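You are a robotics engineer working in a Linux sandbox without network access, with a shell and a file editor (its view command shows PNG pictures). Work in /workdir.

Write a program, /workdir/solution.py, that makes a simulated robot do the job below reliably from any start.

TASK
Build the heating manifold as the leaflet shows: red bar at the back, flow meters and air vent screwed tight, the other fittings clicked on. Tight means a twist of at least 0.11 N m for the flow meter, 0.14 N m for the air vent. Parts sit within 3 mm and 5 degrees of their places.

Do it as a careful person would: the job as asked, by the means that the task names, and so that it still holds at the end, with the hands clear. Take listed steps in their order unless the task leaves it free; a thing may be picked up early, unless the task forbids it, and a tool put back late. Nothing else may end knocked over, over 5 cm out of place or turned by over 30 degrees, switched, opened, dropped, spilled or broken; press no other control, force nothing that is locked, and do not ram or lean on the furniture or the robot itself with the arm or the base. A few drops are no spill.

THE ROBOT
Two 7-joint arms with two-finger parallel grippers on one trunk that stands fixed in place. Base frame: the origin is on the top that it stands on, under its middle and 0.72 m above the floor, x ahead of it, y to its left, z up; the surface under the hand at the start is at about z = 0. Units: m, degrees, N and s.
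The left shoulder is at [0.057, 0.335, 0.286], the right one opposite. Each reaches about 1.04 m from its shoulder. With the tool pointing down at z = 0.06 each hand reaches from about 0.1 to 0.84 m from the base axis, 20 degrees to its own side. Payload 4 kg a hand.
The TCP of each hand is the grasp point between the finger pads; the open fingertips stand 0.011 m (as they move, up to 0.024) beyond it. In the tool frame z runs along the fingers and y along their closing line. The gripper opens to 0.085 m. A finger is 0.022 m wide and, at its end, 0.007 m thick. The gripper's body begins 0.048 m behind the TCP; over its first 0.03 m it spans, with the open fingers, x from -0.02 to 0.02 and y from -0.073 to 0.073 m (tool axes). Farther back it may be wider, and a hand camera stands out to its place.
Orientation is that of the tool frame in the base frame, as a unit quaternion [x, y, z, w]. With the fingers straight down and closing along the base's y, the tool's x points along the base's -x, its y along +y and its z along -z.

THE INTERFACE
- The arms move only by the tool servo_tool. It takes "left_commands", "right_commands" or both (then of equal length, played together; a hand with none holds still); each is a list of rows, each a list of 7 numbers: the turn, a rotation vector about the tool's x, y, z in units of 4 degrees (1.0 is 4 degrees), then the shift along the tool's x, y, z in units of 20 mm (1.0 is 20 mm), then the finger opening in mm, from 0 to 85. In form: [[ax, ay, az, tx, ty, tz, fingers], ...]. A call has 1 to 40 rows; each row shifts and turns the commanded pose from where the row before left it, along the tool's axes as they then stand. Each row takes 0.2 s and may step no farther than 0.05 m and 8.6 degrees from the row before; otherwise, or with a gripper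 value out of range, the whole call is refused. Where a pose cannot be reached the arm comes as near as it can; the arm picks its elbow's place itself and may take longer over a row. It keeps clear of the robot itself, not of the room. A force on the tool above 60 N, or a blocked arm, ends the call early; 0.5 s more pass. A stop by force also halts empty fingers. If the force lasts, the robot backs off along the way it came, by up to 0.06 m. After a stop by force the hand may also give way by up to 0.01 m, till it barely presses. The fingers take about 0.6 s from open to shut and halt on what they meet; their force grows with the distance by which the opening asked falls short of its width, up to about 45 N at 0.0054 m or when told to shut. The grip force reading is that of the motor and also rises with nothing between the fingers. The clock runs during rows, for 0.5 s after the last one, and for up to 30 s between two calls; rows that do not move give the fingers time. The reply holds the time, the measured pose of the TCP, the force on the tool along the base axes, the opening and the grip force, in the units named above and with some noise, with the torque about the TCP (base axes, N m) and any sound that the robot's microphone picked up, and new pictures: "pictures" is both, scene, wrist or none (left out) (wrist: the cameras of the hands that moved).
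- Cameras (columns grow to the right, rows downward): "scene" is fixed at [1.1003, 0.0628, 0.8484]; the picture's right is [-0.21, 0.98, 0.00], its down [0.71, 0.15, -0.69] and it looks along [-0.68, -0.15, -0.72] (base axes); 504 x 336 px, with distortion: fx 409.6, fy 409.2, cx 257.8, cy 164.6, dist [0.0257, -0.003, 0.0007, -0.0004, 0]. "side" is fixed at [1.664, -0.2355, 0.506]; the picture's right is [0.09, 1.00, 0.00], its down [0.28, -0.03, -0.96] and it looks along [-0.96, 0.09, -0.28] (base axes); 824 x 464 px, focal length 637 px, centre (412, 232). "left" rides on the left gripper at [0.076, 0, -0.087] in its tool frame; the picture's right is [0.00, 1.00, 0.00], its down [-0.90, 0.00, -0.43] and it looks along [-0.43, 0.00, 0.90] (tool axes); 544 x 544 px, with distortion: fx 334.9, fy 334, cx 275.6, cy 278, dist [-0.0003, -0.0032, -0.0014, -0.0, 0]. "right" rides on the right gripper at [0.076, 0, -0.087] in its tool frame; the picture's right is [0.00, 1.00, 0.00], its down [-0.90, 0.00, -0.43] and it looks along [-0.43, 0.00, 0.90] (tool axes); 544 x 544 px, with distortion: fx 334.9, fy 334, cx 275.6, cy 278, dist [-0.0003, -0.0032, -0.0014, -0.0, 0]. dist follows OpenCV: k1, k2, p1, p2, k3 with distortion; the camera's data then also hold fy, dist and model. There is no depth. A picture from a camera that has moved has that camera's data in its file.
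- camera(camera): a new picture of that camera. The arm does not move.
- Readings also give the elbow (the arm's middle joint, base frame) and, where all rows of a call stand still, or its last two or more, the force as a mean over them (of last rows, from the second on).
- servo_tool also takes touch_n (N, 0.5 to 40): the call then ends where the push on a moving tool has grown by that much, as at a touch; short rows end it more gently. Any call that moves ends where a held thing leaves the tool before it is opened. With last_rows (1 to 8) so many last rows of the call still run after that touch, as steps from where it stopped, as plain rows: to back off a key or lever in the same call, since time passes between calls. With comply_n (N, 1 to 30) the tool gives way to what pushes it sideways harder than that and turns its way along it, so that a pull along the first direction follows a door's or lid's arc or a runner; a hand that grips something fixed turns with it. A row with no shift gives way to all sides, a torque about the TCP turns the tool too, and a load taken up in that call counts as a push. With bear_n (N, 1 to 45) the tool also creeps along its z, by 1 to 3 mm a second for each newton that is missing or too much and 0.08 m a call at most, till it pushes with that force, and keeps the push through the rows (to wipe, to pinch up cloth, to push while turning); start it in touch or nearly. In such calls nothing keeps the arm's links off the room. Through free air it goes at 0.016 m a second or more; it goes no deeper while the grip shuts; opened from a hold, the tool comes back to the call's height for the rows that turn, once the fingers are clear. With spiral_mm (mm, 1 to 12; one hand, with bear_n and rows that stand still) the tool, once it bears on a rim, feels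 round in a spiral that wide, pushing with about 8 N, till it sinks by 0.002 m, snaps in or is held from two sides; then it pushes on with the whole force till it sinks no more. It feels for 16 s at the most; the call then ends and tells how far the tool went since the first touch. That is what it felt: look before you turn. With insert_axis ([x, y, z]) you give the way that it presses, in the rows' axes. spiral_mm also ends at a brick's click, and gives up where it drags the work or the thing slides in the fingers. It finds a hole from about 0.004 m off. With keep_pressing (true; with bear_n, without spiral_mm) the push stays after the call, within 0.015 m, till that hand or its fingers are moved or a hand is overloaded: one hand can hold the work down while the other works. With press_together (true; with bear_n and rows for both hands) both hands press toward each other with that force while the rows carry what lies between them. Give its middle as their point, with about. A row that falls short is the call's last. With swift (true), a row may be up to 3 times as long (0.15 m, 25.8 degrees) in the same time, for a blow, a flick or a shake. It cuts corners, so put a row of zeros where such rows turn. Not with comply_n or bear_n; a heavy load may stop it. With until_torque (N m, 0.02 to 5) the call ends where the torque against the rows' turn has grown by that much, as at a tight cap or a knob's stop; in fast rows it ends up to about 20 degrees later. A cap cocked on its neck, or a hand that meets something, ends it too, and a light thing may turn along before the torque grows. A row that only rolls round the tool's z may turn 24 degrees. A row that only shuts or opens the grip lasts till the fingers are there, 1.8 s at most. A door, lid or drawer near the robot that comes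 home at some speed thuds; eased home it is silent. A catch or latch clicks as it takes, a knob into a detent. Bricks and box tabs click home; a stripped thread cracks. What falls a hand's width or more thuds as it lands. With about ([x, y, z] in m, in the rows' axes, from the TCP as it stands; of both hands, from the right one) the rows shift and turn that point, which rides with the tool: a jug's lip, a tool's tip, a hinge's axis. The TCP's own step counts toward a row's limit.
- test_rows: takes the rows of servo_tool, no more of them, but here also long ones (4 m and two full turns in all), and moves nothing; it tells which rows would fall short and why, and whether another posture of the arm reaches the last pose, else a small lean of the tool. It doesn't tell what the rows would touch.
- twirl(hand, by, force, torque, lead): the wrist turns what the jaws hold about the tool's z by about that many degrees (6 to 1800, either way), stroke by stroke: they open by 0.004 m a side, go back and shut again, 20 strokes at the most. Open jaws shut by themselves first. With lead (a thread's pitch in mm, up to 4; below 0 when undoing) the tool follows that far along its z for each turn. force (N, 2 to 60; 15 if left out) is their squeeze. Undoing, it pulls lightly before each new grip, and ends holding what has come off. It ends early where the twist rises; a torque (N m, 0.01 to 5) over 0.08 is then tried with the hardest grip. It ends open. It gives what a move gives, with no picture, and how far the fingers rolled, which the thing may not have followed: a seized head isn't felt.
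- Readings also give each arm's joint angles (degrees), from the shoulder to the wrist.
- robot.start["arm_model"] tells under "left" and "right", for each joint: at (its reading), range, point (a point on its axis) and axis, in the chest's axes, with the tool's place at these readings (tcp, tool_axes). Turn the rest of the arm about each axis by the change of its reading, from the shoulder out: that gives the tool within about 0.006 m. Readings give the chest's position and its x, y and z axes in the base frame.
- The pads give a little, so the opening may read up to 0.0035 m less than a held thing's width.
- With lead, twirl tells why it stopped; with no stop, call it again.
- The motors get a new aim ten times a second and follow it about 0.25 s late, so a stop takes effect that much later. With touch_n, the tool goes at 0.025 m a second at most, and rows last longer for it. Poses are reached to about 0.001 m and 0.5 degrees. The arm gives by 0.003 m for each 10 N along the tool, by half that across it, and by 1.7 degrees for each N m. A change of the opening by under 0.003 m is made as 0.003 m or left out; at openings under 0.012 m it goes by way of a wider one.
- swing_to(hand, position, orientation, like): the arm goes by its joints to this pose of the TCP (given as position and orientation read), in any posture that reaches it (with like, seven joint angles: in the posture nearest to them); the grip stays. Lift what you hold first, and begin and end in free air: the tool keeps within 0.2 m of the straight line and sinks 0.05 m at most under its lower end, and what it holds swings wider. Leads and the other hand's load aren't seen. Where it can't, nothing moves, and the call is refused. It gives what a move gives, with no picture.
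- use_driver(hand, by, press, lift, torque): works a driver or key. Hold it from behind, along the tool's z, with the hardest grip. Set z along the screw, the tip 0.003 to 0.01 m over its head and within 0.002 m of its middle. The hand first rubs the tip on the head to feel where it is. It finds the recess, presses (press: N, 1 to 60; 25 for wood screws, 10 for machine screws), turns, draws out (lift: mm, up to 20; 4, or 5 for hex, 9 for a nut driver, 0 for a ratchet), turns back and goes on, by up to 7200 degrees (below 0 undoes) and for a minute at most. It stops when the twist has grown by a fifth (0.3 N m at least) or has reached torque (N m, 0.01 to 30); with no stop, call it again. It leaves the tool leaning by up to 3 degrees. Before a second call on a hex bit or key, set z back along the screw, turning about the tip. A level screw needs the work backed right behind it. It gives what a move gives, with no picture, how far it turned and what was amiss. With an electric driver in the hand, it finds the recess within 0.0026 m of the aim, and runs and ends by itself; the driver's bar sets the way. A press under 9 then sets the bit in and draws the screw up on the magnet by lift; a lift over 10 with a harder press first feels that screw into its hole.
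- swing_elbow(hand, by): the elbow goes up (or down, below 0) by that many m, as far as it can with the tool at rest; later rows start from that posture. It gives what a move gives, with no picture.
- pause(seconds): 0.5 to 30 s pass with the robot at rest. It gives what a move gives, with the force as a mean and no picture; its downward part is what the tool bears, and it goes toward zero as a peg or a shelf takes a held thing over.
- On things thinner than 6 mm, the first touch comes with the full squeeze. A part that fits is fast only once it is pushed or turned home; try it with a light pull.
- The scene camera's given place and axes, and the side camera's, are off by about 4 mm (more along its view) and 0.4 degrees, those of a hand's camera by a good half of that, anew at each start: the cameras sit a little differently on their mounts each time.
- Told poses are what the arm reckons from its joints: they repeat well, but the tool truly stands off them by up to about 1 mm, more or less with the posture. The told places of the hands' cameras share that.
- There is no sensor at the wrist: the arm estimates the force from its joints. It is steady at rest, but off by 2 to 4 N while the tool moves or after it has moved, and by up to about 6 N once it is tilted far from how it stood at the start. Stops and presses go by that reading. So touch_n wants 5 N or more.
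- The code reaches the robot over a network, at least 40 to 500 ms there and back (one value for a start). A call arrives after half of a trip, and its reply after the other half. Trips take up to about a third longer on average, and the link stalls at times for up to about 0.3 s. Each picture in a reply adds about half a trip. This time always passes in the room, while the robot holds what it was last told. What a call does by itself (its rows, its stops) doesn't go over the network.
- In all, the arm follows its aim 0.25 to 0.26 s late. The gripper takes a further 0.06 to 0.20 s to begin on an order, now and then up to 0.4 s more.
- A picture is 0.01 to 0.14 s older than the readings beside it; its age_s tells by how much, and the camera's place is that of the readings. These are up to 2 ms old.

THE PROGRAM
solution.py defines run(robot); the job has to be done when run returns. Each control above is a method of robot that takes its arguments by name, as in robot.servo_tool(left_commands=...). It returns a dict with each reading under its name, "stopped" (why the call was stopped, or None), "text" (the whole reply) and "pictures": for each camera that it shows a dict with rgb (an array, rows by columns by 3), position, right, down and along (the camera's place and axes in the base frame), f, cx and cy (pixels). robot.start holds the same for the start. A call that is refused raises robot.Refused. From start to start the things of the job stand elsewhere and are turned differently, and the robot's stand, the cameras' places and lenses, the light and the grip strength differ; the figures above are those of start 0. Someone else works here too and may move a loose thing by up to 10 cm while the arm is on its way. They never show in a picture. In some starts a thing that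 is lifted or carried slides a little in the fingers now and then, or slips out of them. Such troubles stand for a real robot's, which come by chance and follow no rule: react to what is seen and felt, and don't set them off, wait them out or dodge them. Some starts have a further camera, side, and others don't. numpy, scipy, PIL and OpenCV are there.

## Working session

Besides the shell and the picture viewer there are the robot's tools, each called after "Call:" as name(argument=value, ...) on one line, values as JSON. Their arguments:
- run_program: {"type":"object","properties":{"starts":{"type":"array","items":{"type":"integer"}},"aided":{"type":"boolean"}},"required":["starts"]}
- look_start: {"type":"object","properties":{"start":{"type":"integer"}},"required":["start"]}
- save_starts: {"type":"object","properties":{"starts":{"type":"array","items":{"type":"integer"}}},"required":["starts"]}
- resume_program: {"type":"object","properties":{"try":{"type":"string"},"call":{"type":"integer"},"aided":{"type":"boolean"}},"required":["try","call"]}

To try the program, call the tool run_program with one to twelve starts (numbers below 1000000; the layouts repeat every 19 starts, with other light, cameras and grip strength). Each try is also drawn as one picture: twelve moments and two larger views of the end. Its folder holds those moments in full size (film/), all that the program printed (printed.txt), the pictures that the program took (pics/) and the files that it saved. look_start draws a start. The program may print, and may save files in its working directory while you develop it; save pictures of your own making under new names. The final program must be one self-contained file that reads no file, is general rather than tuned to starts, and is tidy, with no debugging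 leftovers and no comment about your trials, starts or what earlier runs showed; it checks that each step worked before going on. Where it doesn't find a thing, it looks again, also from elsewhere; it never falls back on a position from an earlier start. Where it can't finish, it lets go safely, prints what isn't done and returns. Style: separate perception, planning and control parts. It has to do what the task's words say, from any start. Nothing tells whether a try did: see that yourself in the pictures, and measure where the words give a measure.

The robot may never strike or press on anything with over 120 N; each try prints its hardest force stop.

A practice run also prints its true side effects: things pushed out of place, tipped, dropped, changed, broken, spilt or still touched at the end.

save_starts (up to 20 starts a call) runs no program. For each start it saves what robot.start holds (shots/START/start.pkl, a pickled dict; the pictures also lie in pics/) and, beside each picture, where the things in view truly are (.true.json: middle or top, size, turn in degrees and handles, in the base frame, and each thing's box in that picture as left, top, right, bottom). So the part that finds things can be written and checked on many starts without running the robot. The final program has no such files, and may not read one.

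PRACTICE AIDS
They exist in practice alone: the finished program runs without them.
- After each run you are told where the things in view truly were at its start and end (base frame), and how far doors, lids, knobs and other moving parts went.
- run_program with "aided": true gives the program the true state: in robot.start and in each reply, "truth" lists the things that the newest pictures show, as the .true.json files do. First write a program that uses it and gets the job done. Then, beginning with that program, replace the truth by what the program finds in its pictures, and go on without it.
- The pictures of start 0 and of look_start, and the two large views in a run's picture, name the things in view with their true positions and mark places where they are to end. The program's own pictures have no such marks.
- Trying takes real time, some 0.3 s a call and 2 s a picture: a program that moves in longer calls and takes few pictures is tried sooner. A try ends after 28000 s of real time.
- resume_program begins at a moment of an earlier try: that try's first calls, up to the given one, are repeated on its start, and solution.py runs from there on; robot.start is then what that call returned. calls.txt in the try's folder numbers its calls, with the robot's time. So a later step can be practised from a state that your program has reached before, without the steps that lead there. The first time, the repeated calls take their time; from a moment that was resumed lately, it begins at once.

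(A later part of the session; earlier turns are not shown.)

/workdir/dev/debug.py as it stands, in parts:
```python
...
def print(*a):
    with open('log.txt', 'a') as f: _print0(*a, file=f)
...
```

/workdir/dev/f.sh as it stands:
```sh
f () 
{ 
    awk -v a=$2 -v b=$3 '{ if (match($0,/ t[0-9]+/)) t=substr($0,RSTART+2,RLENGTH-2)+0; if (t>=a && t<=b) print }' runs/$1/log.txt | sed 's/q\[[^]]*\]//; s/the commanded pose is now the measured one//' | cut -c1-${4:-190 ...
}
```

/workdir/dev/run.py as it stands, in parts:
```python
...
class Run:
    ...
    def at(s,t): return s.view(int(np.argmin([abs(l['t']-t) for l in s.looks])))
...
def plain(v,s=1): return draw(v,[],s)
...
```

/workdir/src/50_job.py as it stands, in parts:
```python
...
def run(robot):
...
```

```bash
cd /workdir && grep -B4 -m2 "MISHAP the right arm fell short" runs/027_start19/log.txt | cut -c1-260; echo; grep -B4 -m1 "MISHAP the right arm fell short" runs/027_start22/log.txt | cut -c1-260; echo;  . dev/f.sh; f 027_start22 2428 2520 200 | head -32
```

```text
    r t830 14r  (321.1,-168.5,229.9|-179.9|0.1,-0.1) F[ 0.4 -1.2  1. ] g85.3 q[72 50 -9 45  7 86 56] 
    r t831 1r pictures (320.9,-168.4,230.1|-179.9|0.2,0.1) F[ 0.4 -1.2  1. ] g85.3 q[72 50 -9 45  7 86 56] 
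    r t833 12r  (320.0,-129.3,230.1|-179.9|0.2,0.1) F[ 0.8  0.3 -0.3] g85.3 q[ 73  44 -10  56   7  80  54] right hand out of reach, approached as far as the arm can: row 4 (row 4: the arm would meet the other arm; short by 0.016 m and 0.0 degrees)
    r t834 6r  (320.0,-129.4,229.7|-179.9|0.1,-0.1) F[ 0.8  0.3 -0.5] g85.3 q[ 73  44 -10  56   7  80  54] right hand out of reach, approached as far as the arm can: row 1 (row 1: the arm would meet the other arm; short by 0.032 m and 0.0 degrees)
!! MISHAP the right arm fell short of its aim t834
--
    r t995 14r  (319.9,-169.9,229.4|-179.9|0.4,0.0) F[ 0.3 -0.4 -1.7] g85.3 q[78 49  6 45 -4 86 62] 
    r t996 1r pictures (319.8,-169.7,229.6|-179.9|0.4,0.0) F[ 0.3 -0.4 -1.7] g85.3 q[78 49  6 45 -4 86 62] 
    r t998 12r  (320.1,-126.9,230.6|-179.9|0.3,0.1) F[ 0.9 -0.5 -0.3] g85.3 q[81 43  8 57 -5 80 60] right hand out of reach, approached as far as the arm can: row 4 (row 4: the arm would meet the other arm; short by 0.014 m and 0.0 degrees)
    r t999 6r  (319.8,-127.5,229.9|-179.9|0.4,0.0) F[ 1.1 -0.2 -0.3] g85.3 q[81 43  8 57 -5 80 60] right hand out of reach, approached as far as the arm can: row 1 (row 1: the arm would meet the other arm; short by 0.032 m and 0.0 degrees)
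!! MISHAP the right arm fell short of its aim t999

    r t924 7r  (320.2,16.9,229.8|-180.0|-0.2,-0.3) F[-1.1 -1.8  2.6] g85.1 q[ 70  30 -13  82   6  69  52] 
    r t925 1r pictures (320.4,17.0,229.9|-180.0|-0.3,-0.4) F[-1.2 -1.8  2.5] g85.1 q[ 70  30 -13  82   6  69  52] 
    r t927 7r  (381.0,17.2,230.1|-180.0|0.1,-0.1) F[-1.1  0.   2.9] g85.1 q[ 76  34 -13  74   8  73  46] right hand out of reach, approached as far as the arm can: row 5 (row 5: the arm would meet the other arm; short by 0.009 m and 0.0 degrees)
    r t928 3r  (381.0,17.2,230.1|-180.0|0.1,0.0) F[-1.1  0.   3. ] g85.1 q[ 76  34 -13  74   8  72  46] right hand out of reach, approached as far as the arm can: row 1 (row 1: the arm would meet the other arm; short by 0.009 m and 0.0 degrees)
!! MISHAP the right arm fell short of its aim t928

    r t2428 7r  (74.8,-46.3,164.2|-0.1|0.1,0.0) F[ 0.1 -1.6  0. ] g51.5  
    r t2429 1r pictures (74.8,-46.3,164.3|-0.1|0.1,0.0) F[-0.  -1.4  0.3] g51.5  
  LOC plate+14 (-0.5,-4.3,17.7|0.1|-0.0,0.0) d[-0.  -0.4 -0.3] s0.53
  LOC return bar+3 (-0.7,-46.7,46.0|-0.2|-0.0,0.0) d[-0.  0.  0.] s0.58 err[ 0.2 -0.3  0. ] tilt 0/0
  LOC valve actuator+0 (74.3,-46.7,79.9|-0.2|-0.0,0.0) d[-0.   0.2 -0.1] s0.88 err[-0.1 -0.4 -0.6] tilt 0/0
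== dial thermometer at (-150, 0) mm on the flow bar t2428.8 real 5755
  PLAN right part(301.0,-128.3,20.0|0.0|0.0,-0.0) tool(301.0,-128.3,56.4|0.0|0.0,-0.0) aim(-151.7,38.0,117.8|-0.0|-0.0,0.0) cost 7 0.1s
    r t2430 1r  (74.8,-46.3,164.3|-0.1|0.1,0.0) F[-0.1 -1.5  0.3] g56.8  
    r t2434 16r  (300.4,-128.7,116.1|-0.2|0.1,0.0) F[-0.4  0.5  2.2] g56.8  
    r t2435 1r pictures (300.4,-128.6,116.3|-0.2|0.1,0.0) F[-0.2  0.5  2. ] g56.8  
  LOC dial thermometer+0 (296.3,-128.5,20.0|0.0|0.0,-0.0) d[-4.8 -0.2  0. ] s0.19 err[74.1 -0.8 -0. ] tilt 0/0
!! MISHAP the dial thermometer is not where it was t2435
Trouble: the dial thermometer is not where it was.
    r t2436 1r  (300.3,-128.7,116.2|-0.2|0.1,0.0) F[-0.5  0.5  2. ] g68.9  
    r t2438 6r  (300.9,-128.6,156.3|-0.2|0.1,0.0) F[ 0.1 -0.5  1.4] g68.9  
== dial thermometer at (-150, 0) mm on the flow bar t2439.5 real 5763
    r t2446 29r  (230.8,-129.0,230.8|-179.7|-0.2,-0.3) F[-0.3 -1.3  2.4] g68.9  
    r t2447 1r  (230.8,-129.0,230.7|-179.7|-0.2,-0.3) F[-0.3 -1.4  2.4] g85.1  
    r t2448 1r pictures (230.8,-129.0,230.8|-179.7|-0.2,-0.3) F[-0.2 -1.2  2.6] g85.1  
    r t2451 7r  (300.8,-128.1,229.9|179.8|0.1,0.4) F[-1.6 -1.   1.3] g85.1  
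    r t2452 1r pictures (300.8,-128.1,230.0|179.8|0.1,0.4) F[-1.6 -1.   1.4] g85.1  
    r t2454 7r  (371.1,-128.6,229.8|-179.8|-0.1,-0.3) F[-0.4  0.5  1.6] g85.1  
    r t2455 1r pictures (371.1,-128.6,230.1|-179.8|-0.1,-0.1) F[-0.1  0.4  1.5] g85.1  
  DET dial thermometer 0.8s
    r t2479 1r  (371.1,-128.6,230.0|-179.8|-0.1,-0.1) F[-0.1  0.3  1.5] g56.3  
    r t2483 16r  (304.7,-77.5,116.7|93.0|0.2,-4.1) F[-0.6 -1.6  1.5] g56.3  
    r t2484 1r pictures (304.7,-77.5,116.5|93.0|0.3,-4.0) F[-0.6 -1.7  1.4] g56.3  
  LOC dial thermometer+0 (304.2,-75.2,7.7|93.1|0.2,-4.2) d[-0.  -0.5  0. ] s0.59 err[ 82.1  51.6 -12.4] tilt 4/0
    r t2488 18r touch_n (305.3,-77.5,69.6|93.0|0.3,-4.0) F[ 0.5 -0.1  2. ] g56.3  stopped in row 14 (right hand): TOUCH; 
!! MISHAP the fingers met something beside the dial thermometer t2488
Trouble: the fingers met something beside the dial thermometer.
    r t2489 1r  (304.7,-76.5,69.6|93.0|0.2,-4.1) F[-0.4 -0.2  1.8] g68.3  
```

```bash
cd /workdir && . dev/f.sh; f 027_start35 2782 2900 170 | cut -c1-170 | head -48; f 027_start35 665 900 250 | grep -v "^    [lr] " | grep -v Trouble | head -14
```

```text
    l t2782 6r  (-154.0,47.3,148.6|179.5|-0.1,0.4) F[-1.4 -1.3  0.3] g52.5  
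    l t2783 1r pictures (-154.0,47.3,148.5|179.5|-0.1,0.4) F[-1.3 -1.2  0.3] g52.5  
  LOC plate+15 (-4.2,4.5,17.8|-0.1|0.0,-0.0) d[-0.1 -0.4 -0.2] s0.63
  LOC flow bar+5 (-3.7,46.7,46.2|-0.0|0.0,-0.0) d[-0.3 -0.2  0.2] s0.74 err[1.2 0.6 0.2] tilt 0/0
  LOC dial thermometer+0 (-154.1,46.8,81.2|-0.0|0.0,-0.0) d[-0.1  0.1 -0.2] s0.64 err[0.1 0.7 0.2] tilt 0/1
== dial thermometer at (-150, 0) mm on the return bar t2782.6 real 6814
  PLAN left part(-291.7,-111.7,17.4|-173.6|9.4,1.0) tool(-285.8,-111.1,53.3|-173.6|9.4,1.0) aim(-155.7,-38.2,117.8|-0.0|0.0,-0.0) cost 28 0.1s
    l t2784 1r  (-154.0,47.3,148.5|179.5|-0.1,0.4) F[-1.3 -1.2  0.3] g56.5  
    l t2788 14r  (-285.2,-111.5,116.5|-173.5|9.4,0.9) F[ 0.4 -1.   1. ] g56.5  
    l t2789 1r pictures (-285.2,-111.4,116.9|-173.5|9.4,0.9) F[ 0.4 -1.   1.1] g56.5  
  LOC dial thermometer+0 (-289.6,-110.9,17.4|-173.6|9.4,1.0) d[ 2.1  0.9 -0.1] s0.48 err[-133.3 -156.8  -63.8] tilt 9/1
    l t2793 16r touch_n (-283.4,-111.0,53.4|-173.5|9.7,1.2) F[-1.6 -1.4  2.3] g56.5  
    l t2794 1r pictures (-283.5,-111.0,53.7|-173.5|9.7,1.2) F[-1.6 -1.3  2.4] g56.5  
  LOC dial thermometer+0 (-289.3,-111.0,17.3|-173.6|9.4,1.0) d[ 0.3 -0.2 -0.2] s0.43 err[-133.1 -156.9  -63.9] tilt 9/1
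    l t2796 1r  (-283.6,-110.9,53.8|-173.5|9.7,1.2) F[-1.6 -1.3  2.4] g40.0  
    l t2796 1r pictures (-283.6,-110.9,53.8|-173.5|9.7,1.2) F[-1.7 -1.3  2.4] g40.0  
  GRIP dial thermometer (-289.2,-111.6,17.4|-173.6|9.4,1.0) d[ 0.2 -0.6 -0. ] s0.42 err[-132.9 -157.5  -63.8] tilt 9/1
    l t2798 4r touch_n (-283.3,-110.2,68.7|-173.5|9.7,1.2) F[-1.5 -2.  -1. ] g40.0  
    l t2805 33r  (-115.8,-38.9,177.1|-0.0|-0.3,-0.3) F[-2.3 -0.4  1.5] g40.0  
    l t2806 1r pictures (-115.8,-38.9,177.1|-0.2|-0.3,-0.3) F[-2.3 -0.4  1.5] g40.0  
  HELD dial thermometer SLID (-121.6,-38.5,143.8|-0.4|12.9,-0.3) d[ 5.4  0.1 -3.5] rot[ 0.  13.   0.1] err[ 35.4 -84.7  62.5] tilt 13/1 s 0.34 0.41 0.61
  LOC plate+16 (-4.3,4.9,18.2|-0.1|0.0,-0.0) d[-0.1  0.4  0.2] s0.70
  LOC return bar+4 (-5.3,-37.7,46.4|-0.0|0.0,-0.0) d[0.3 0.  0.4] s0.88 err[0.7 0.3 0.4] tilt 0/0
    l t2809 7r  (-157.4,-37.9,138.6|0.6|-13.2,0.2) F[ 1.  -0.1  1.3] g40.0  
    l t2810 4r touch_n (-157.5,-38.0,133.2|0.1|-13.2,-0.4) F[-1.5 -0.3  1.9] g40.0  
    l t2811 1r pictures (-157.6,-38.1,133.4|0.1|-13.2,-0.4) F[-1.4 -0.3  1.9] g40.0  
  HELD dial thermometer  (-155.8,-37.7,99.7|-0.2|0.0,-0.3) d[0. 0. 0.] rot[-0.  0.  0.] err[ -1.7 -83.9  18.6] tilt 0/1 s 0.58 0.58
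    l t2814 14r touch_n (-156.6,-37.9,128.5|0.1|-13.5,-0.2) F[ 1.  -0.2  1.6] g40.0  stopped in row 7 (left hand): TOUCH; 
    l t2816 6r  (-156.6,-37.9,128.5|0.1|-13.6,-0.1) F[2.2 0.8 7.4] g40.0  
    l t2817 6r  (-156.7,-37.9,128.5|0.1|-13.7,-0.1) F[ 3.4  1.9 12.6] g40.0  
    l t2819 6r  (-156.9,-38.0,128.4|0.1|-13.8,-0.2) F[ 4.9  3.6 19.5] g40.0  
    l t2821 6r  (-158.6,-38.0,128.0|0.1|-13.6,0.1) F[ 1.6  3.2 23.4] g40.0  
    l t2823 6r  (-162.2,-37.9,126.1|-0.0|-13.2,0.4) F[-2.   3.5 23.3] g40.0  
    l t2825 6r  (-165.2,-37.6,122.9|-0.2|-12.8,0.6) F[-7.2  1.  21.1] g40.0  
    l t2827 6r  (-166.8,-37.9,119.8|-0.1|-12.3,0.6) F[-10.2   0.7  21.6] g40.0  
    l t2829 6r  (-166.4,-37.9,115.8|0.1|-12.3,0.5) F[-9.9  1.4 21.3] g40.0  
    l t2831 6r  (-166.3,-38.0,115.7|0.0|-12.3,0.6) F[-7.7  3.4 28. ] g40.0  
    l t2833 6r  (-166.1,-38.1,112.8|0.1|-12.3,0.5) F[-6.7  4.3 28.3] g39.5  
    l t2835 6r  (-166.5,-38.5,110.5|0.0|-12.4,0.7) F[-6.8  2.5 29.6] g39.5  
    l t2837 5r  (-166.4,-38.6,110.5|0.1|-12.3,0.5) F[-10.4  -1.1  14.7] g39.5  
    l t2838 4r  (-166.3,-38.6,110.5|0.1|-12.2,0.3) F[-12.2  -2.7   7.6] g39.5  
    l t2839 3r  (-165.7,-37.7,111.7|0.0|-12.3,0.2) F[-11.8  -1.5   4.7] g39.5  
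    l t2840 1r pictures (-165.7,-37.7,111.7|0.0|-12.3,0.2) F[-11.8  -1.4   4.9] g39.5  
  HELD dial thermometer SLID (-164.5,-38.0,67.0|-0.2|1.0,0.4) d[ 2.3 -0.3 10.7] rot[-0. -0.  0.] err[-10.1 -84.  -14. ] tilt 1/1 s 0.15 0.31 0.53
    l t2842 1r  (-165.7,-38.0,111.6|0.1|-12.3,0.2) F[-1.6  0.4  1.7] g51.5  
    l t2844 5r  (-147.5,-37.1,124.0|-0.0|-1.2,-0.2) F[-2.3 -1.2  0.4] g51.5  
    l t2845 3r  (-154.8,-37.8,127.0|0.1|0.2,-0.1) F[ 1.  -1.4  1.5] g51.5  
    l t2847 1r  (-155.8,-38.5,126.8|0.1|0.2,-0.1) F[-0.2 -0.6  1.1] g0.0  
  LOC plate+4 (-3.7,3.9,18.6|-0.1|0.0,-0.0) d[-0.  -0.2  0.6] s0.77
  LOC plate+2 (-3.6,3.8,17.9|-0.1|0.0,-0.0) d[ 0.1 -0.  -0.1] s0.68
  LOC bar clamp+0 (-114.6,45.9,62.9|-0.1|0.0,-0.0) d[-0.1 -0.1 -0.1] s0.85 err[-0.4 -0.2  0.1] tilt 0/0
== bar clamp at (-111, -42) mm on the plate t665.0 real 1580
  PLAN right part(-388.5,-102.9,18.0|126.1|-0.0,-0.0) tool(-388.5,-102.9,44.2|126.1|-0.0,-0.0) aim(-114.7,-38.0,89.2|-0.1|0.0,-0.0) cost 8 0.0s
  LOC bar clamp+0 (-383.5,-90.9,18.0|126.1|-0.0,-0.0) d[ 5. 12.  0.] s0.00 err[-269.4 -137.   -44.8] tilt 0/0
!! MISHAP the bar clamp is not where it was t672
== bar clamp at (-111, -42) mm on the plate t676.9 real 1589
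  DET bar clamp 0.6s
!! MISHAP the bar clamp cannot be reached t695
== bar clamp at (-111, -42) mm on the plate t726.4 real 1847
  DET bar clamp 0.5s
!! MISHAP the bar clamp cannot be reached t736
== bar clamp at (-111, -42) mm on the plate t767.2 real 2051
```

```bash
cd /workdir && grep ASTRAY runs/027_start35/log.txt | sed -n '3p;4p' | cut -c1-330; grep -E "ASTRAY dial|DET dial" runs/027_start35/log.txt runs/027_start22/log.txt | cut -c1-260 | head -12; cat > /tmp/a.py <<'E'
exec(open('/workdir/dev/run.py').read())
R=Run('027_start22'); S=Run('027_start35')
ims=[plain(R.at(2435)),plain(R.at(2452)),plain(R.at(2484))]
ims2=[plain(S.at(t)) for t in (690,2789,2811)]
cv2.imwrite('/workdir/v/a.png',cv2.resize(np.vstack([np.hstack(ims),np.hstack(ims2)]),None,fx=0.8,fy=0.8))
E
python /tmp/a.py
```

```text
  ASTRAY bar clamp 49.5s (-173.3,-65.3,75.2|88.4|-10.4,-7.0)0.80/207 t167 err[ -56.8 -109.8  -13.7] tilt 167/0 (-183.8,-65.1,71.1|88.8|-8.4,-7.2)0.74/197 t169 err[ -67.8 -109.5  -17.9] tilt 169/0 (-160.1,-62.0,48.0|90.4|0.7,-7.2)0.82/152 t173 err[-104.1  -55.4  -13.1] tilt 173/90
  ASTRAY bar clamp 47.0s (-165.5,-59.6,29.8|92.4|-6.5,0.4)0.80/165 t173 err[-107.8  -54.8  -31.3] tilt 173/90 (-92.8,155.2,-4.2|-96.4|-7.5,-31.9)0.53/189 t33 err[ 19.6 102.2 -69.1] tilt 33/0
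runs/027_start35/log.txt:  DET dial thermometer 1.2s (217.0,-121.3,20.0|0.0|0.0,0.0)0.69 (297.3,-121.3,20.0|0.0|0.0,0.0)0.62
runs/027_start35/log.txt:  DET dial thermometer 1.0s
runs/027_start35/log.txt:  ASTRAY dial thermometer 20.1s (113.0,-65.1,28.1|62.9|-22.6,-48.8)0.66/198 t58 err[-109.7   46.3    2. ] tilt 58/0 (113.0,-65.0,28.3|62.9|-22.6,-48.8)0.66/198 t58 err[-109.7   46.4    2.2] tilt 58/0
runs/027_start35/log.txt:  DET dial thermometer 0.4s (-287.1,-111.2,20.0|0.0|0.0,0.0)0.51
runs/027_start35/log.txt:  ASTRAY dial thermometer 17.1s (-291.7,-111.7,17.4|-173.6|9.4,1.0)0.59/214 t9 err[-507.3    9.7   -2.8] tilt 9/0 (-287.1,-111.2,20.0|0.0|0.0,0.0)0.51/237 t0 err[-504.8    9.9   -0. ] tilt 0/0
runs/027_start35/log.txt:  DET dial thermometer 0.6s
runs/027_start35/log.txt:  ASTRAY dial thermometer 18.2s
runs/027_start35/log.txt:  DET dial thermometer 2.5s
runs/027_start35/log.txt:  ASTRAY dial thermometer 72.6s
runs/027_start35/log.txt:  DET dial thermometer 0.6s
runs/027_start35/log.txt:  ASTRAY dial thermometer 17.1s
runs/027_start35/log.txt:  DET dial thermometer 2.5s
```

View /workdir/v/a.png

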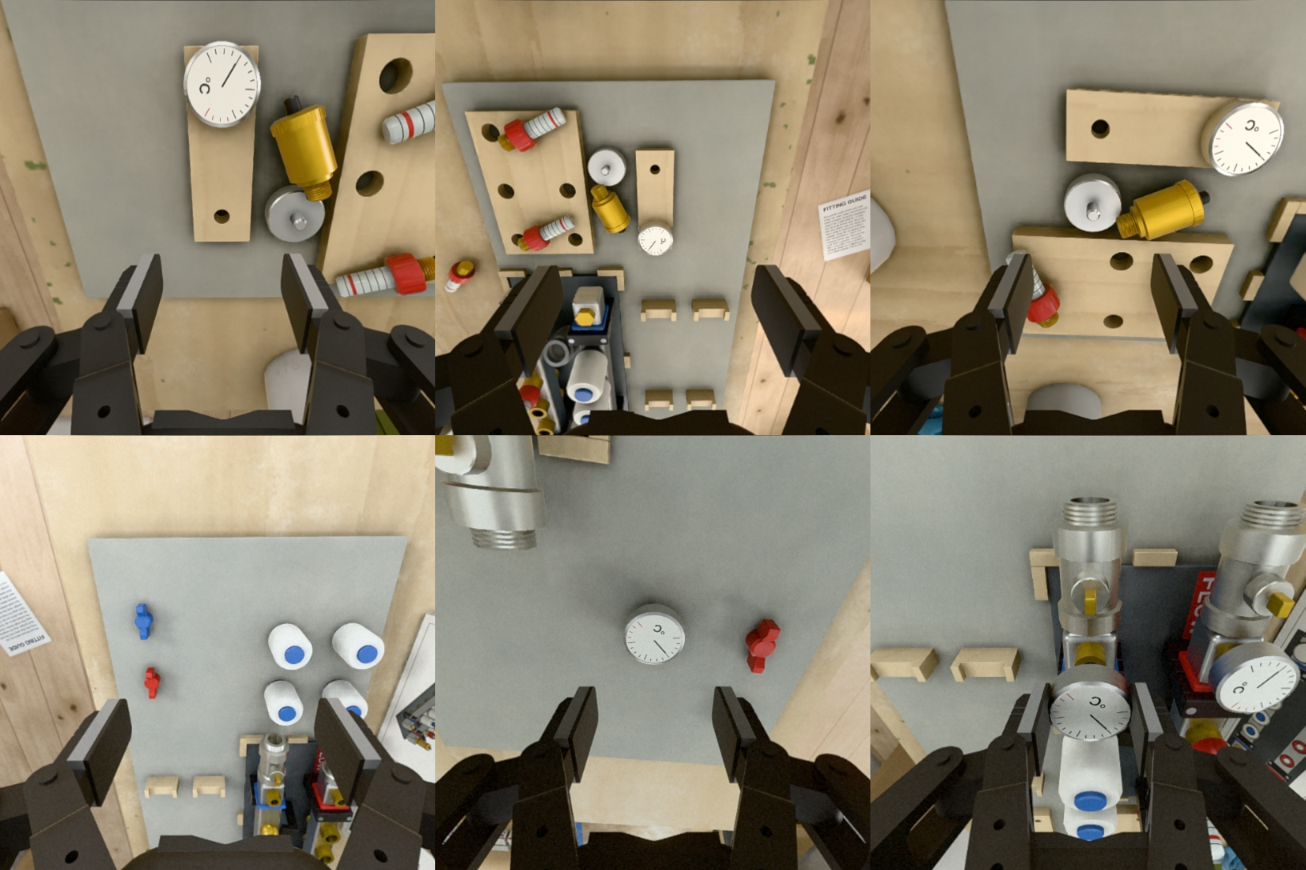

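```bash
cd /workdir && . dev/f.sh; f 027_start22 490 660 190 | grep -v "^Trouble" | head -50;  cat > /tmp/a.py <<'E'
exec(open('/workdir/dev/run.py').read())
R=Run('027_start22')
ts=[l['t'] for l in R.looks if 490<l['t']<700]; print(np.round(ts))
ims=[cv2.resize(plain(R.at(t)),(360,360)) for t in ts[:12]]
while len(ims)%4: ims.append(ims[0]*0)
cv2.imwrite('/workdir/v/a.png',np.vstack([np.hstack(ims[i:i+4]) for i in range(0,len(ims),4)]))
E
python /tmp/a.py
```

```text
== flow meter at (-75, 0) mm on the flow bar t490.4 real 778
  PLAN right part(215.5,-31.4,20.0|0.0|0.0,-0.0) tool(215.5,-31.4,79.3|-180.0|0.0,-0.0) aim(-76.1,38.5,140.5|180.0|-0.0,0.0) cost 9 0.1s
    r t492 1r  (-299.9,-119.1,229.6|0.0|-0.0,-0.0) F[-0.4  0.   1. ] g31.1  
    r t499 30r  (215.5,-30.1,119.7|-180.0|0.2,0.1) F[-0.6 -1.6  1.3] g31.1  
    r t500 1r pictures (215.4,-30.2,119.9|-180.0|0.2,0.1) F[-0.5 -1.5  1.4] g31.1  
  LOC flow meter+0 (215.9,-31.1,19.9|0.0|0.0,0.0) d[ 0.4  0.2 -0.1] s0.72 err[0.8 0.4 0. ] tilt 0/0
    r t503 11r touch_n (216.2,-31.1,78.9|-180.0|-0.3,-0.1) F[-0.1 -0.4  1. ] g31.1  
    r t504 1r pictures (216.2,-31.2,79.3|-180.0|-0.3,-0.1) F[-0.  -0.3  1. ] g31.1  
  LOC flow meter+0 (215.9,-31.5,19.9|0.0|0.0,-0.0) d[ 0.  -0.3 -0.1] s0.52 err[ 0.8  0.1 -0. ] tilt 0/0
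    r t505 1r  (216.2,-31.2,79.2|-180.0|-0.3,-0.1) F[-0.  -0.3  1.2] g14.8  
    r t506 1r pictures (216.2,-31.2,79.2|-180.0|-0.3,-0.1) F[-0.  -0.1  1.2] g14.8  
  GRIP flow meter (216.0,-31.1,20.0|0.0|0.0,-0.0) d[ 0.   0.4 -0. ] s0.59 err[0.8 0.5 0.1] tilt 0/0
    r t508 4r touch_n (216.3,-31.6,94.1|-180.0|-0.3,-0.1) F[-0.7 -0.8 -0.4] g14.8  
    r t510 6r  (216.3,-30.9,155.5|-180.0|-0.3,0.0) F[ 0.1 -0.1  1.4] g40.3  
    r t511 1r  (216.3,-30.9,155.3|-180.0|-0.3,0.0) F[ 0.1 -0.2  1.4] g0.0  
## DROP flow meter at row 4 t511
!! MISHAP dev drop t511
    r t512 1r  (216.3,-30.9,155.3|-180.0|-0.3,0.0) F[-0.1 -0.1  1.6] g12.0  
    r t514 7r  (215.9,-31.4,195.6|-180.0|-0.3,0.0) F[ 0.4 -0.   0.8] g12.0  
== flow meter at (-75, 0) mm on the flow bar t516.5 real 823
    r t519 8r  (145.7,-30.8,230.0|-180.0|-0.3,0.0) F[-0.2 -0.8  0.4] g12.0  
    r t520 1r  (145.7,-30.8,229.8|-180.0|-0.3,0.0) F[-0.2 -0.6  0.3] g85.1  
    r t521 1r pictures (145.7,-30.8,229.8|-180.0|-0.3,0.0) F[-0.3 -0.7  0.2] g85.1  
    r t524 7r  (216.3,-30.9,229.9|-179.8|0.1,0.0) F[-1.  -1.6  1.3] g85.1  
    r t524 1r pictures (216.3,-30.9,229.9|-179.8|0.2,0.2) F[-1.  -1.6  1.2] g85.1  
    r t527 7r  (285.8,-31.0,229.6|-179.8|0.1,0.0) F[-1.2 -0.2  1.4] g85.1  
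    r t528 1r pictures (285.7,-31.0,229.8|-179.8|0.2,0.2) F[-1.1 -0.3  1.4] g85.1  
  DET flow meter 1.1s
    r t564 35r  (-340.4,-85.9,227.5|-0.1|-0.2,-0.3) F[ 0.4 -0.6  2.3] g85.1  
    r t565 1r pictures (-340.5,-85.8,227.6|0.0|-0.2,-0.2) F[ 0.3 -0.7  2.3] g85.1  
    r t568 9r  (-400.3,-0.2,231.0|-0.4|-0.2,-0.2) F[ 0.7 -0.3  1.5] g85.1  
    r t568 1r pictures (-400.2,-0.2,230.7|-0.4|-0.1,-0.3) F[ 0.6 -0.2  1.4] g85.1  
    r t572 13r  (-265.0,-143.2,230.2|-0.1|0.3,-0.1) F[-0.7 -1.1  1.5] g85.1  
    r t573 1r pictures (-265.1,-143.1,230.4|-0.1|0.3,-0.1) F[-0.7 -1.1  1.6] g85.1  
    r t576 11r  (-280.5,0.1,228.8|0.0|0.0,0.3) F[-0.6 -1.1  2. ] g85.1  
    r t577 1r pictures (-280.4,0.0,228.6|0.0|0.0,0.3) F[-0.6 -1.3  2.1] g85.1  
    r t580 14r  (-160.2,-169.8,230.6|-0.1|0.0,0.3) F[-0.1 -0.4  2.2] g85.1  
    r t581 1r pictures (-160.1,-169.8,230.4|-0.1|0.0,0.3) F[-0.2 -0.2  2.3] g85.1  
    r t585 12r  (-161.2,-0.1,231.4|0.0|-0.1,-0.0) F[-0.  -1.7  1.1] g85.1  
    r t586 1r pictures (-161.1,-0.3,231.2|0.0|-0.1,-0.0) F[ 0.1 -1.6  1.1] g85.1  
    r t589 14r  (-39.4,-169.6,229.8|0.2|-0.2,-0.2) F[-1.  -0.4  1.6] g85.1  
    r t590 1r pictures (-39.5,-169.6,230.0|0.2|-0.2,-0.2) F[-1.  -0.7  1.7] g85.1  
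    r t593 12r  (-39.8,-0.2,230.3|0.2|-0.0,-0.3) F[-1.3 -1.3  1.5] g85.1  
    r t594 1r pictures (-39.8,-0.3,230.1|0.2|-0.0,-0.3) F[-1.2 -1.3  1.5] g85.1  
    r t598 14r  (80.1,-169.7,229.9|-0.3|0.2,0.3) F[-0.8 -0.2  1.4] g85.1  
    r t599 1r pictures (79.8,-169.6,230.0|-0.4|0.3,0.4) F[-0.8 -0.2  1.3] g85.1  
    r t602 12r  (79.4,-0.8,231.0|0.1|-0.1,-0.1) F[-0.6 -0.2  1.4] g85.1  
    r t603 1r pictures (79.3,-0.9,230.8|0.1|-0.1,-0.1) F[-0.8 -0.1  1.3] g85.1  
    r t610 29r  (200.1,-169.3,230.7|179.9|0.0,-0.1) F[-1.3  0.8  1.1] g85.1  
    r t611 1r pictures (200.1,-169.3,231.1|179.9|0.0,-0.1) F[-1.3  0.8  1.1] g85.1  
[500. 504. 506. 521. 524. 528. 565. 568. 573. 577. 581. 586. 590. 594. 599. 603. 611. 615. 619. 624. 661. 666. 678. 681. 684.]
```

View /workdir/v/a.png

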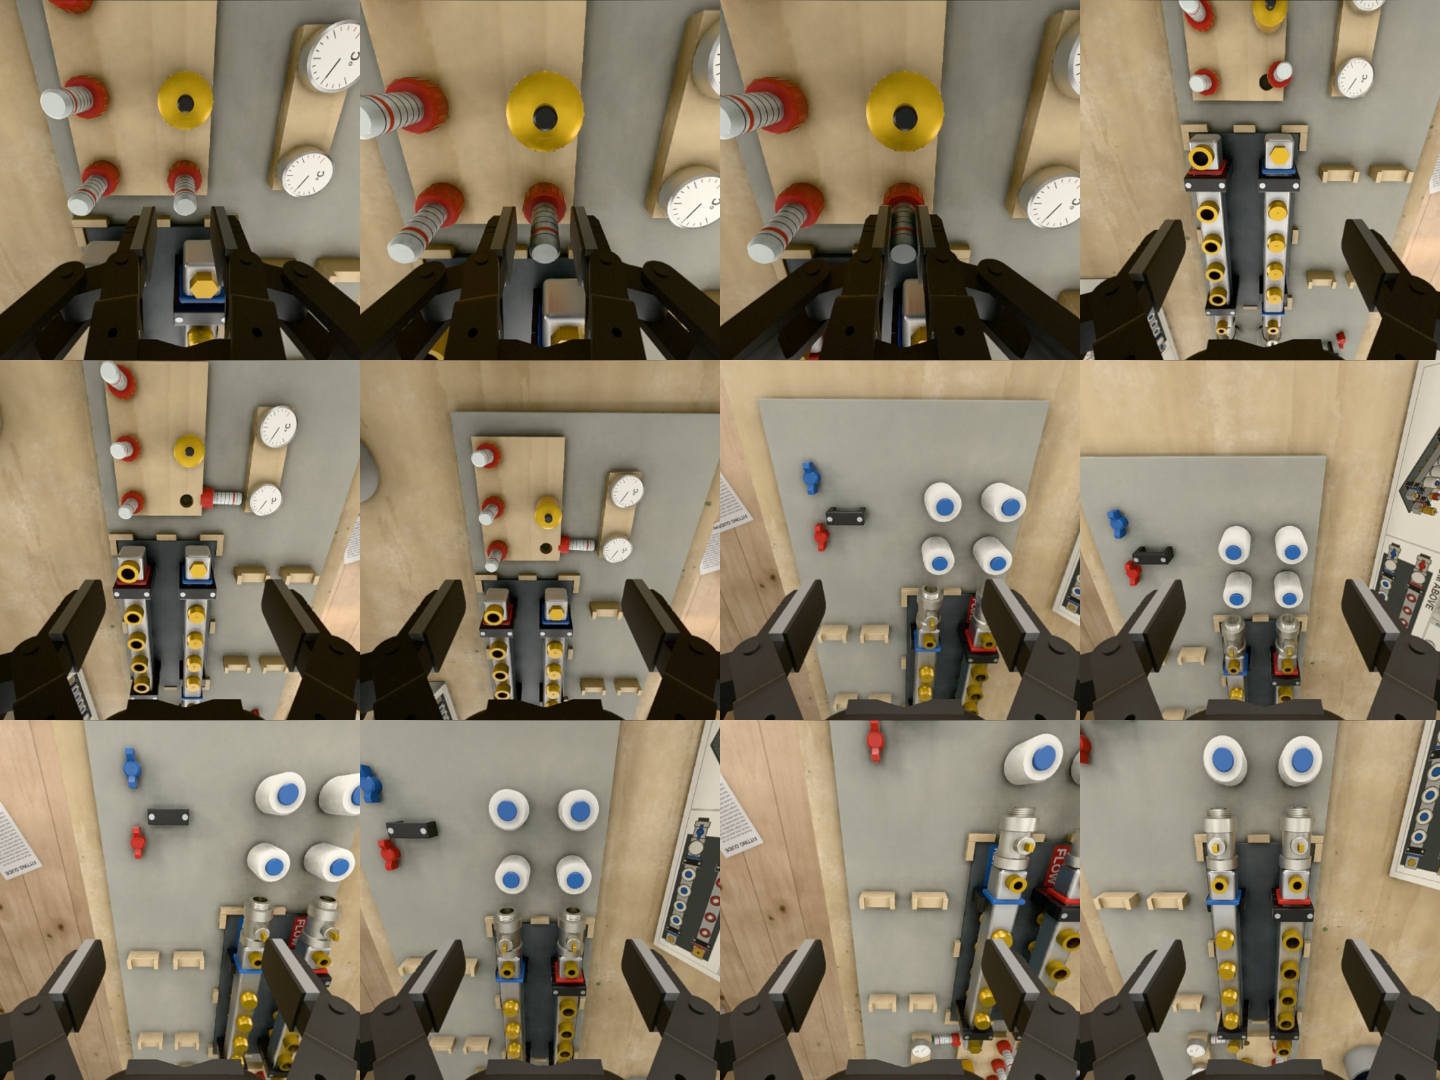

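```bash
cd /workdir && awk '{ if (match($0,/ t[0-9]+/)) t=substr($0,RSTART+2,RLENGTH-2)+0; if (t>=527 && t<=700) print }' runs/027_start22/log.txt | grep -v pictures | sed 's/F\[[^]]*\]//' | cut -c1-200 | sed -n '1,8p;14,40p';  cat > /tmp/a.py <<'E'
exec(open('/workdir/dev/run.py').read())
R=Run('027_start22')
ts=[586,590,594,599,603,611,615,624]
ims=[cv2.resize(plain(R.at(t)),(360,360)) for t in ts[:12]]
cv2.imwrite('/workdir/v/a.png',np.vstack([np.hstack(ims[i:i+4]) for i in range(0,len(ims),4)]))
E
python /tmp/a.py
```

```text
    r t527 7r  (285.8,-31.0,229.6|-179.8|0.1,0.0)  g85.1 q[ 58  34 -24  77  14  72  52] 
  DET flow meter 1.1s
    r t564 35r  (-340.4,-85.9,227.5|-0.1|-0.2,-0.3)  g85.1 q[ 14  53  21  38 -17  91 -46] 
    r t568 9r  (-400.3,-0.2,231.0|-0.4|-0.2,-0.2)  g85.1 q[  7  49  23  48 -17  87 -36] 
    r t572 13r  (-265.0,-143.2,230.2|-0.1|0.3,-0.1)  g85.1 q[ 22  54  22  35 -18  92 -55] 
    r t576 11r  (-280.5,0.1,228.8|0.0|0.0,0.3)  g85.1 q[ 20  36  22  72 -14  74 -42] 
    r t580 14r  (-160.2,-169.8,230.6|-0.1|0.0,0.3)  g85.1 q[ 33  50  20  43 -16  88 -64] 
    r t585 12r  (-161.2,-0.1,231.4|0.0|-0.1,-0.0)  g85.1 q[ 34  28  24  86 -12  68 -54] 
    r t614 12r  (199.2,0.1,229.9|-179.6|-0.0,0.1)  g85.1 q[ 49  26 -22  90  10  66  62] 
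    r t618 13r  (315.6,-161.2,230.4|179.9|-0.1,-0.1)  g85.1 q[ 64  54 -19  36  15  91  60] 
    r t623 12r  (320.6,0.4,229.2|179.9|-0.1,-0.1)  g85.1 q[ 64  33 -22  79  13  71  48] 
  DET flow meter 4.0s
    r t656 1r  (320.6,0.3,229.1|179.9|-0.1,-0.1)  g43.1 q[ 64  33 -22  79  13  71  48] 
    r t660 16r  (218.6,-74.8,121.8|90.4|0.3,-30.2)  g43.1 q[ 59  64  -1  40  -7 105 -14] 
  LOC flow meter+0 (217.4,-45.3,20.3|89.8|-0.2,-84.2) d[-1.3 -2.3 -0.1] s0.69 err[ 0.  -2.5  1.6] tilt 84/85
    r t666 19r touch_n (217.2,-76.8,44.0|89.7|-0.1,-30.1)  g43.1 q[ 59  70  -1  43  -7  97 -14] 
  LOC flow meter+0 (212.4,-44.6,20.4|89.8|-0.2,-84.2) d[-4.9  0.7  0. ] s0.00 err[ -4.2 -12.4 -15.3] tilt 84/81
!! MISHAP the flow meter is not where it was t666
Trouble: the flow meter is not where it was.
    r t668 1r  (217.2,-76.8,44.1|89.7|-0.1,-30.1)  g55.2 q[ 59  70  -1  43  -7  97 -14] 
    r t670 6r  (217.3,-77.2,84.7|89.7|-0.1,-30.1)  g55.2 q[ 59  67  -1  42  -7 101 -14] 
== flow meter at (-75, 0) mm on the flow bar t670.6 real 1597
    r t675 19r  (147.8,-45.0,230.0|179.8|0.1,0.0)  g55.2 q[ 44  30 -20  84  11  69  69] 
    r t676 1r  (147.8,-45.0,230.1|179.8|0.1,0.0)  g85.1 q[ 44  30 -20  84  11  69  69] 
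    r t680 7r  (217.3,-45.3,229.4|179.8|0.1,0.0)  g85.1 q[ 52  32 -21  80  12  70  61] 
    r t683 7r  (287.5,-45.3,230.3|-179.8|-0.2,-0.2)  g85.1 q[ 60  36 -21  73  12  73  55] 
  DET flow meter 0.9s
```

View /workdir/v/a.png

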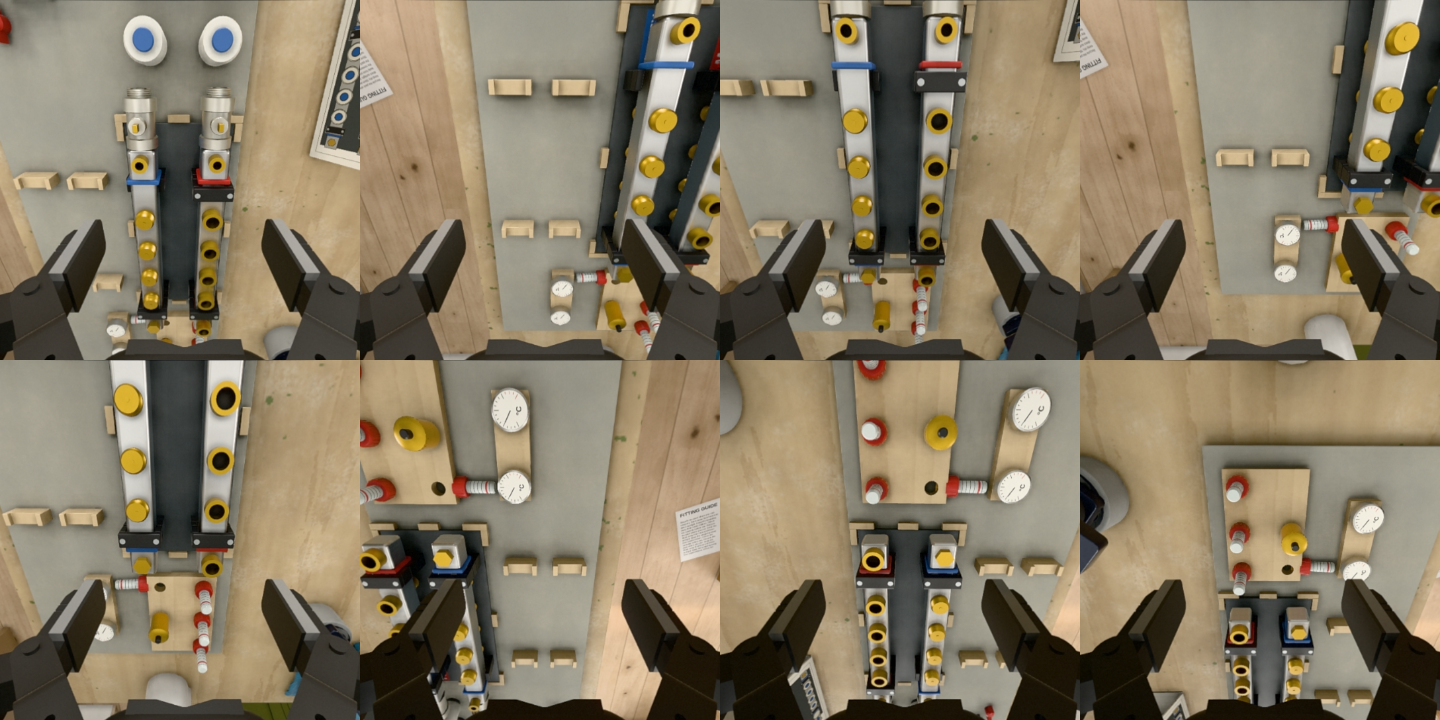

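```bash
cd /workdir && . dev/f.sh; f 027_start22 684 760 200 | grep -v "^Trouble" | head -24;  cat > /tmp/a.py <<'E'
exec(open('/workdir/dev/run.py').read())
R=Run('027_start22')
ts=[l['t'] for l in R.looks if 655<l['t']<790][:8]; print(np.round(ts))
ims=[cv2.resize(plain(R.at(t)),(360,360)) for t in ts[:12]]
cv2.imwrite('/workdir/v/a.png',np.vstack([np.hstack(ims[i:i+4]) for i in range(0,len(ims),4)]))
E
python /tmp/a.py
```

```text
    r t684 1r pictures (287.5,-45.3,230.5|-179.8|-0.3,-0.1) F[-0.4 -0.2  1.6] g85.1  
  DET flow meter 0.9s
    r t718 16r  (49.5,-90.0,260.3|-180.0|0.1,0.0) F[ 0.3 -0.   2.2] g85.1  
    r t720 6r  (49.6,-89.4,385.4|-180.0|0.3,-0.0) F[-0.4 -0.6  1.4] g85.1  
    r t728 37r  (-369.0,401.9,383.8|94.7|-0.2,-0.2) F[-0.1 -1.6  2. ] g85.1  
    l t729 3r  (485.8,-451.8,385.3|78.9|0.3,0.1) F[0.6 1.6 0.9] g85.1  
    l t737 36r  (50.1,-89.4,260.2|-0.1|-0.2,-0.1) F[-0.5  0.8  1. ] g85.1  
    l t738 1r  (50.1,-89.3,260.2|-0.1|-0.2,-0.1) F[-0.5  0.8  1. ] g43.1  
    l t742 16r  (216.1,-59.3,119.9|90.2|0.4,-38.5) F[-0.8  0.7  0.3] g43.1  
    l t743 1r pictures (216.3,-59.1,120.0|90.0|0.2,-38.3) F[-0.8  0.7  0.4] g43.1  
  LOC flow meter+0 (217.0,-30.1,33.6|88.9|-1.1,-80.5) d[-0.1  2.2  0. ] s0.37 err[-0.9 -5.4  6.9] tilt 81/100
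    l t748 18r touch_n (217.0,-56.3,56.3|88.9|-0.8,-38.6) F[-0.2 -0.2  1.1] g43.1  stopped in row 17 (left hand): TOUCH; 
!! MISHAP the fingers met something beside the flow meter t748
    l t749 1r  (217.0,-56.2,56.3|89.1|-0.7,-38.5) F[-0.2  0.4  0.4] g55.2  
    l t751 7r  (217.0,-57.0,96.5|89.1|-0.7,-38.5) F[ 0.1 -0.5  0.1] g55.2  
== flow meter at (-75, 0) mm on the flow bar t752.7 real 1974
    l t757 18r  (146.5,-30.5,230.2|0.0|0.3,-0.0) F[ 1.1  0.2 -0.7] g55.2  
    l t758 1r  (146.6,-30.5,230.1|0.0|0.1,0.0) F[ 1.1  0.2 -0.5] g85.1  
    l t759 1r pictures (146.6,-30.5,230.1|0.0|0.1,0.0) F[ 1.1  0.2 -0.6] g85.1  
[661. 666. 678. 681. 684. 743. 759. 789.]
```

View /workdir/v/a.png

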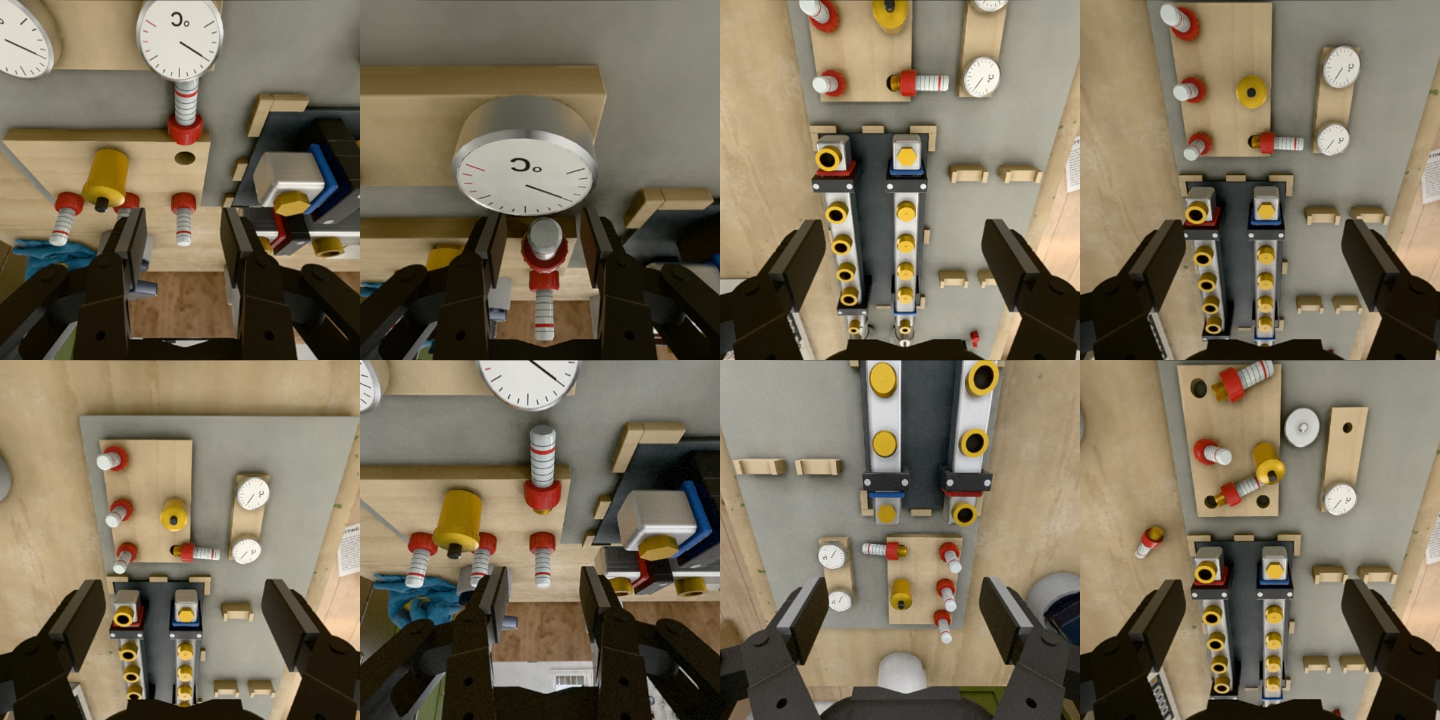

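```bash
cd /workdir && awk '{ if (match($0,/ t[0-9]+/)) t=substr($0,RSTART+2,RLENGTH-2)+0; if (t>=757 && t<=790) print }' runs/027_start22/log.txt | cut -c1-260; awk '$2>757 && $2<792' runs/027_start22/calls.txt | cut -c1-200
```

```text
    l t757 18r  (146.5,-30.5,230.2|0.0|0.3,-0.0) F[ 1.1  0.2 -0.7] g55.2 q[ 20  16 -31 106   9  61 -10] 
    l t758 1r  (146.6,-30.5,230.1|0.0|0.1,0.0) F[ 1.1  0.2 -0.5] g85.1 q[ 20  16 -31 106   9  61 -10] 
    l t759 1r pictures (146.6,-30.5,230.1|0.0|0.1,0.0) F[ 1.1  0.2 -0.6] g85.1 q[ 20  16 -31 106   9  61 -10] 
    l t762 10r  (50.3,-89.2,260.2|-0.1|0.0,-0.1) F[0.1 1.4 0.7] g85.1 q[ 20  27 -28  84  13  72  -4] 
    l t764 6r  (50.7,-89.4,385.0|-0.1|0.1,-0.1) F[0.6 0.4 1.1] g85.1 q[ 22  24 -28  64  11  94  -2] 
    l t771 33r  (485.6,-452.8,384.8|78.3|-0.2,-0.0) F[-0.4  1.9 -0.4] g85.1 q[-35  14   8  76  -2  90  10] 
    r t773 3r  (-369.1,401.9,384.9|94.7|-0.2,-0.2) F[-0.1 -1.2  2.2] g85.1 q[-27  15  19  76  -4  91  95] 
    r t781 40r  (49.8,-89.2,260.0|0.3|0.3,-0.0) F[-1.3 -1.7  3.3] g85.1 q[ 43  31  -4  73   2  76 -91] 
    r t788 29r  (216.8,-31.6,232.4|179.7|-0.3,-0.1) F[-1.3 -1.8  1.7] g85.1 q[ 37  36 -48  82  27  74  48] 
    r t789 1r pictures (216.9,-31.5,232.4|179.7|-0.3,-0.1) F[-1.3 -1.9  1.6] g85.1 q[ 37  36 -48  82  27  74  48] 
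272 758.3 s servo_tool
273 759.2 s servo_tool
274 762.1 s servo_tool
275 764.0 s servo_tool
276 771.4 s servo_tool
277 772.7 s servo_tool
278 781.4 s servo_tool
279 788.0 s servo_tool
280 788.9 s servo_tool
281 791.2 s servo_tool
```

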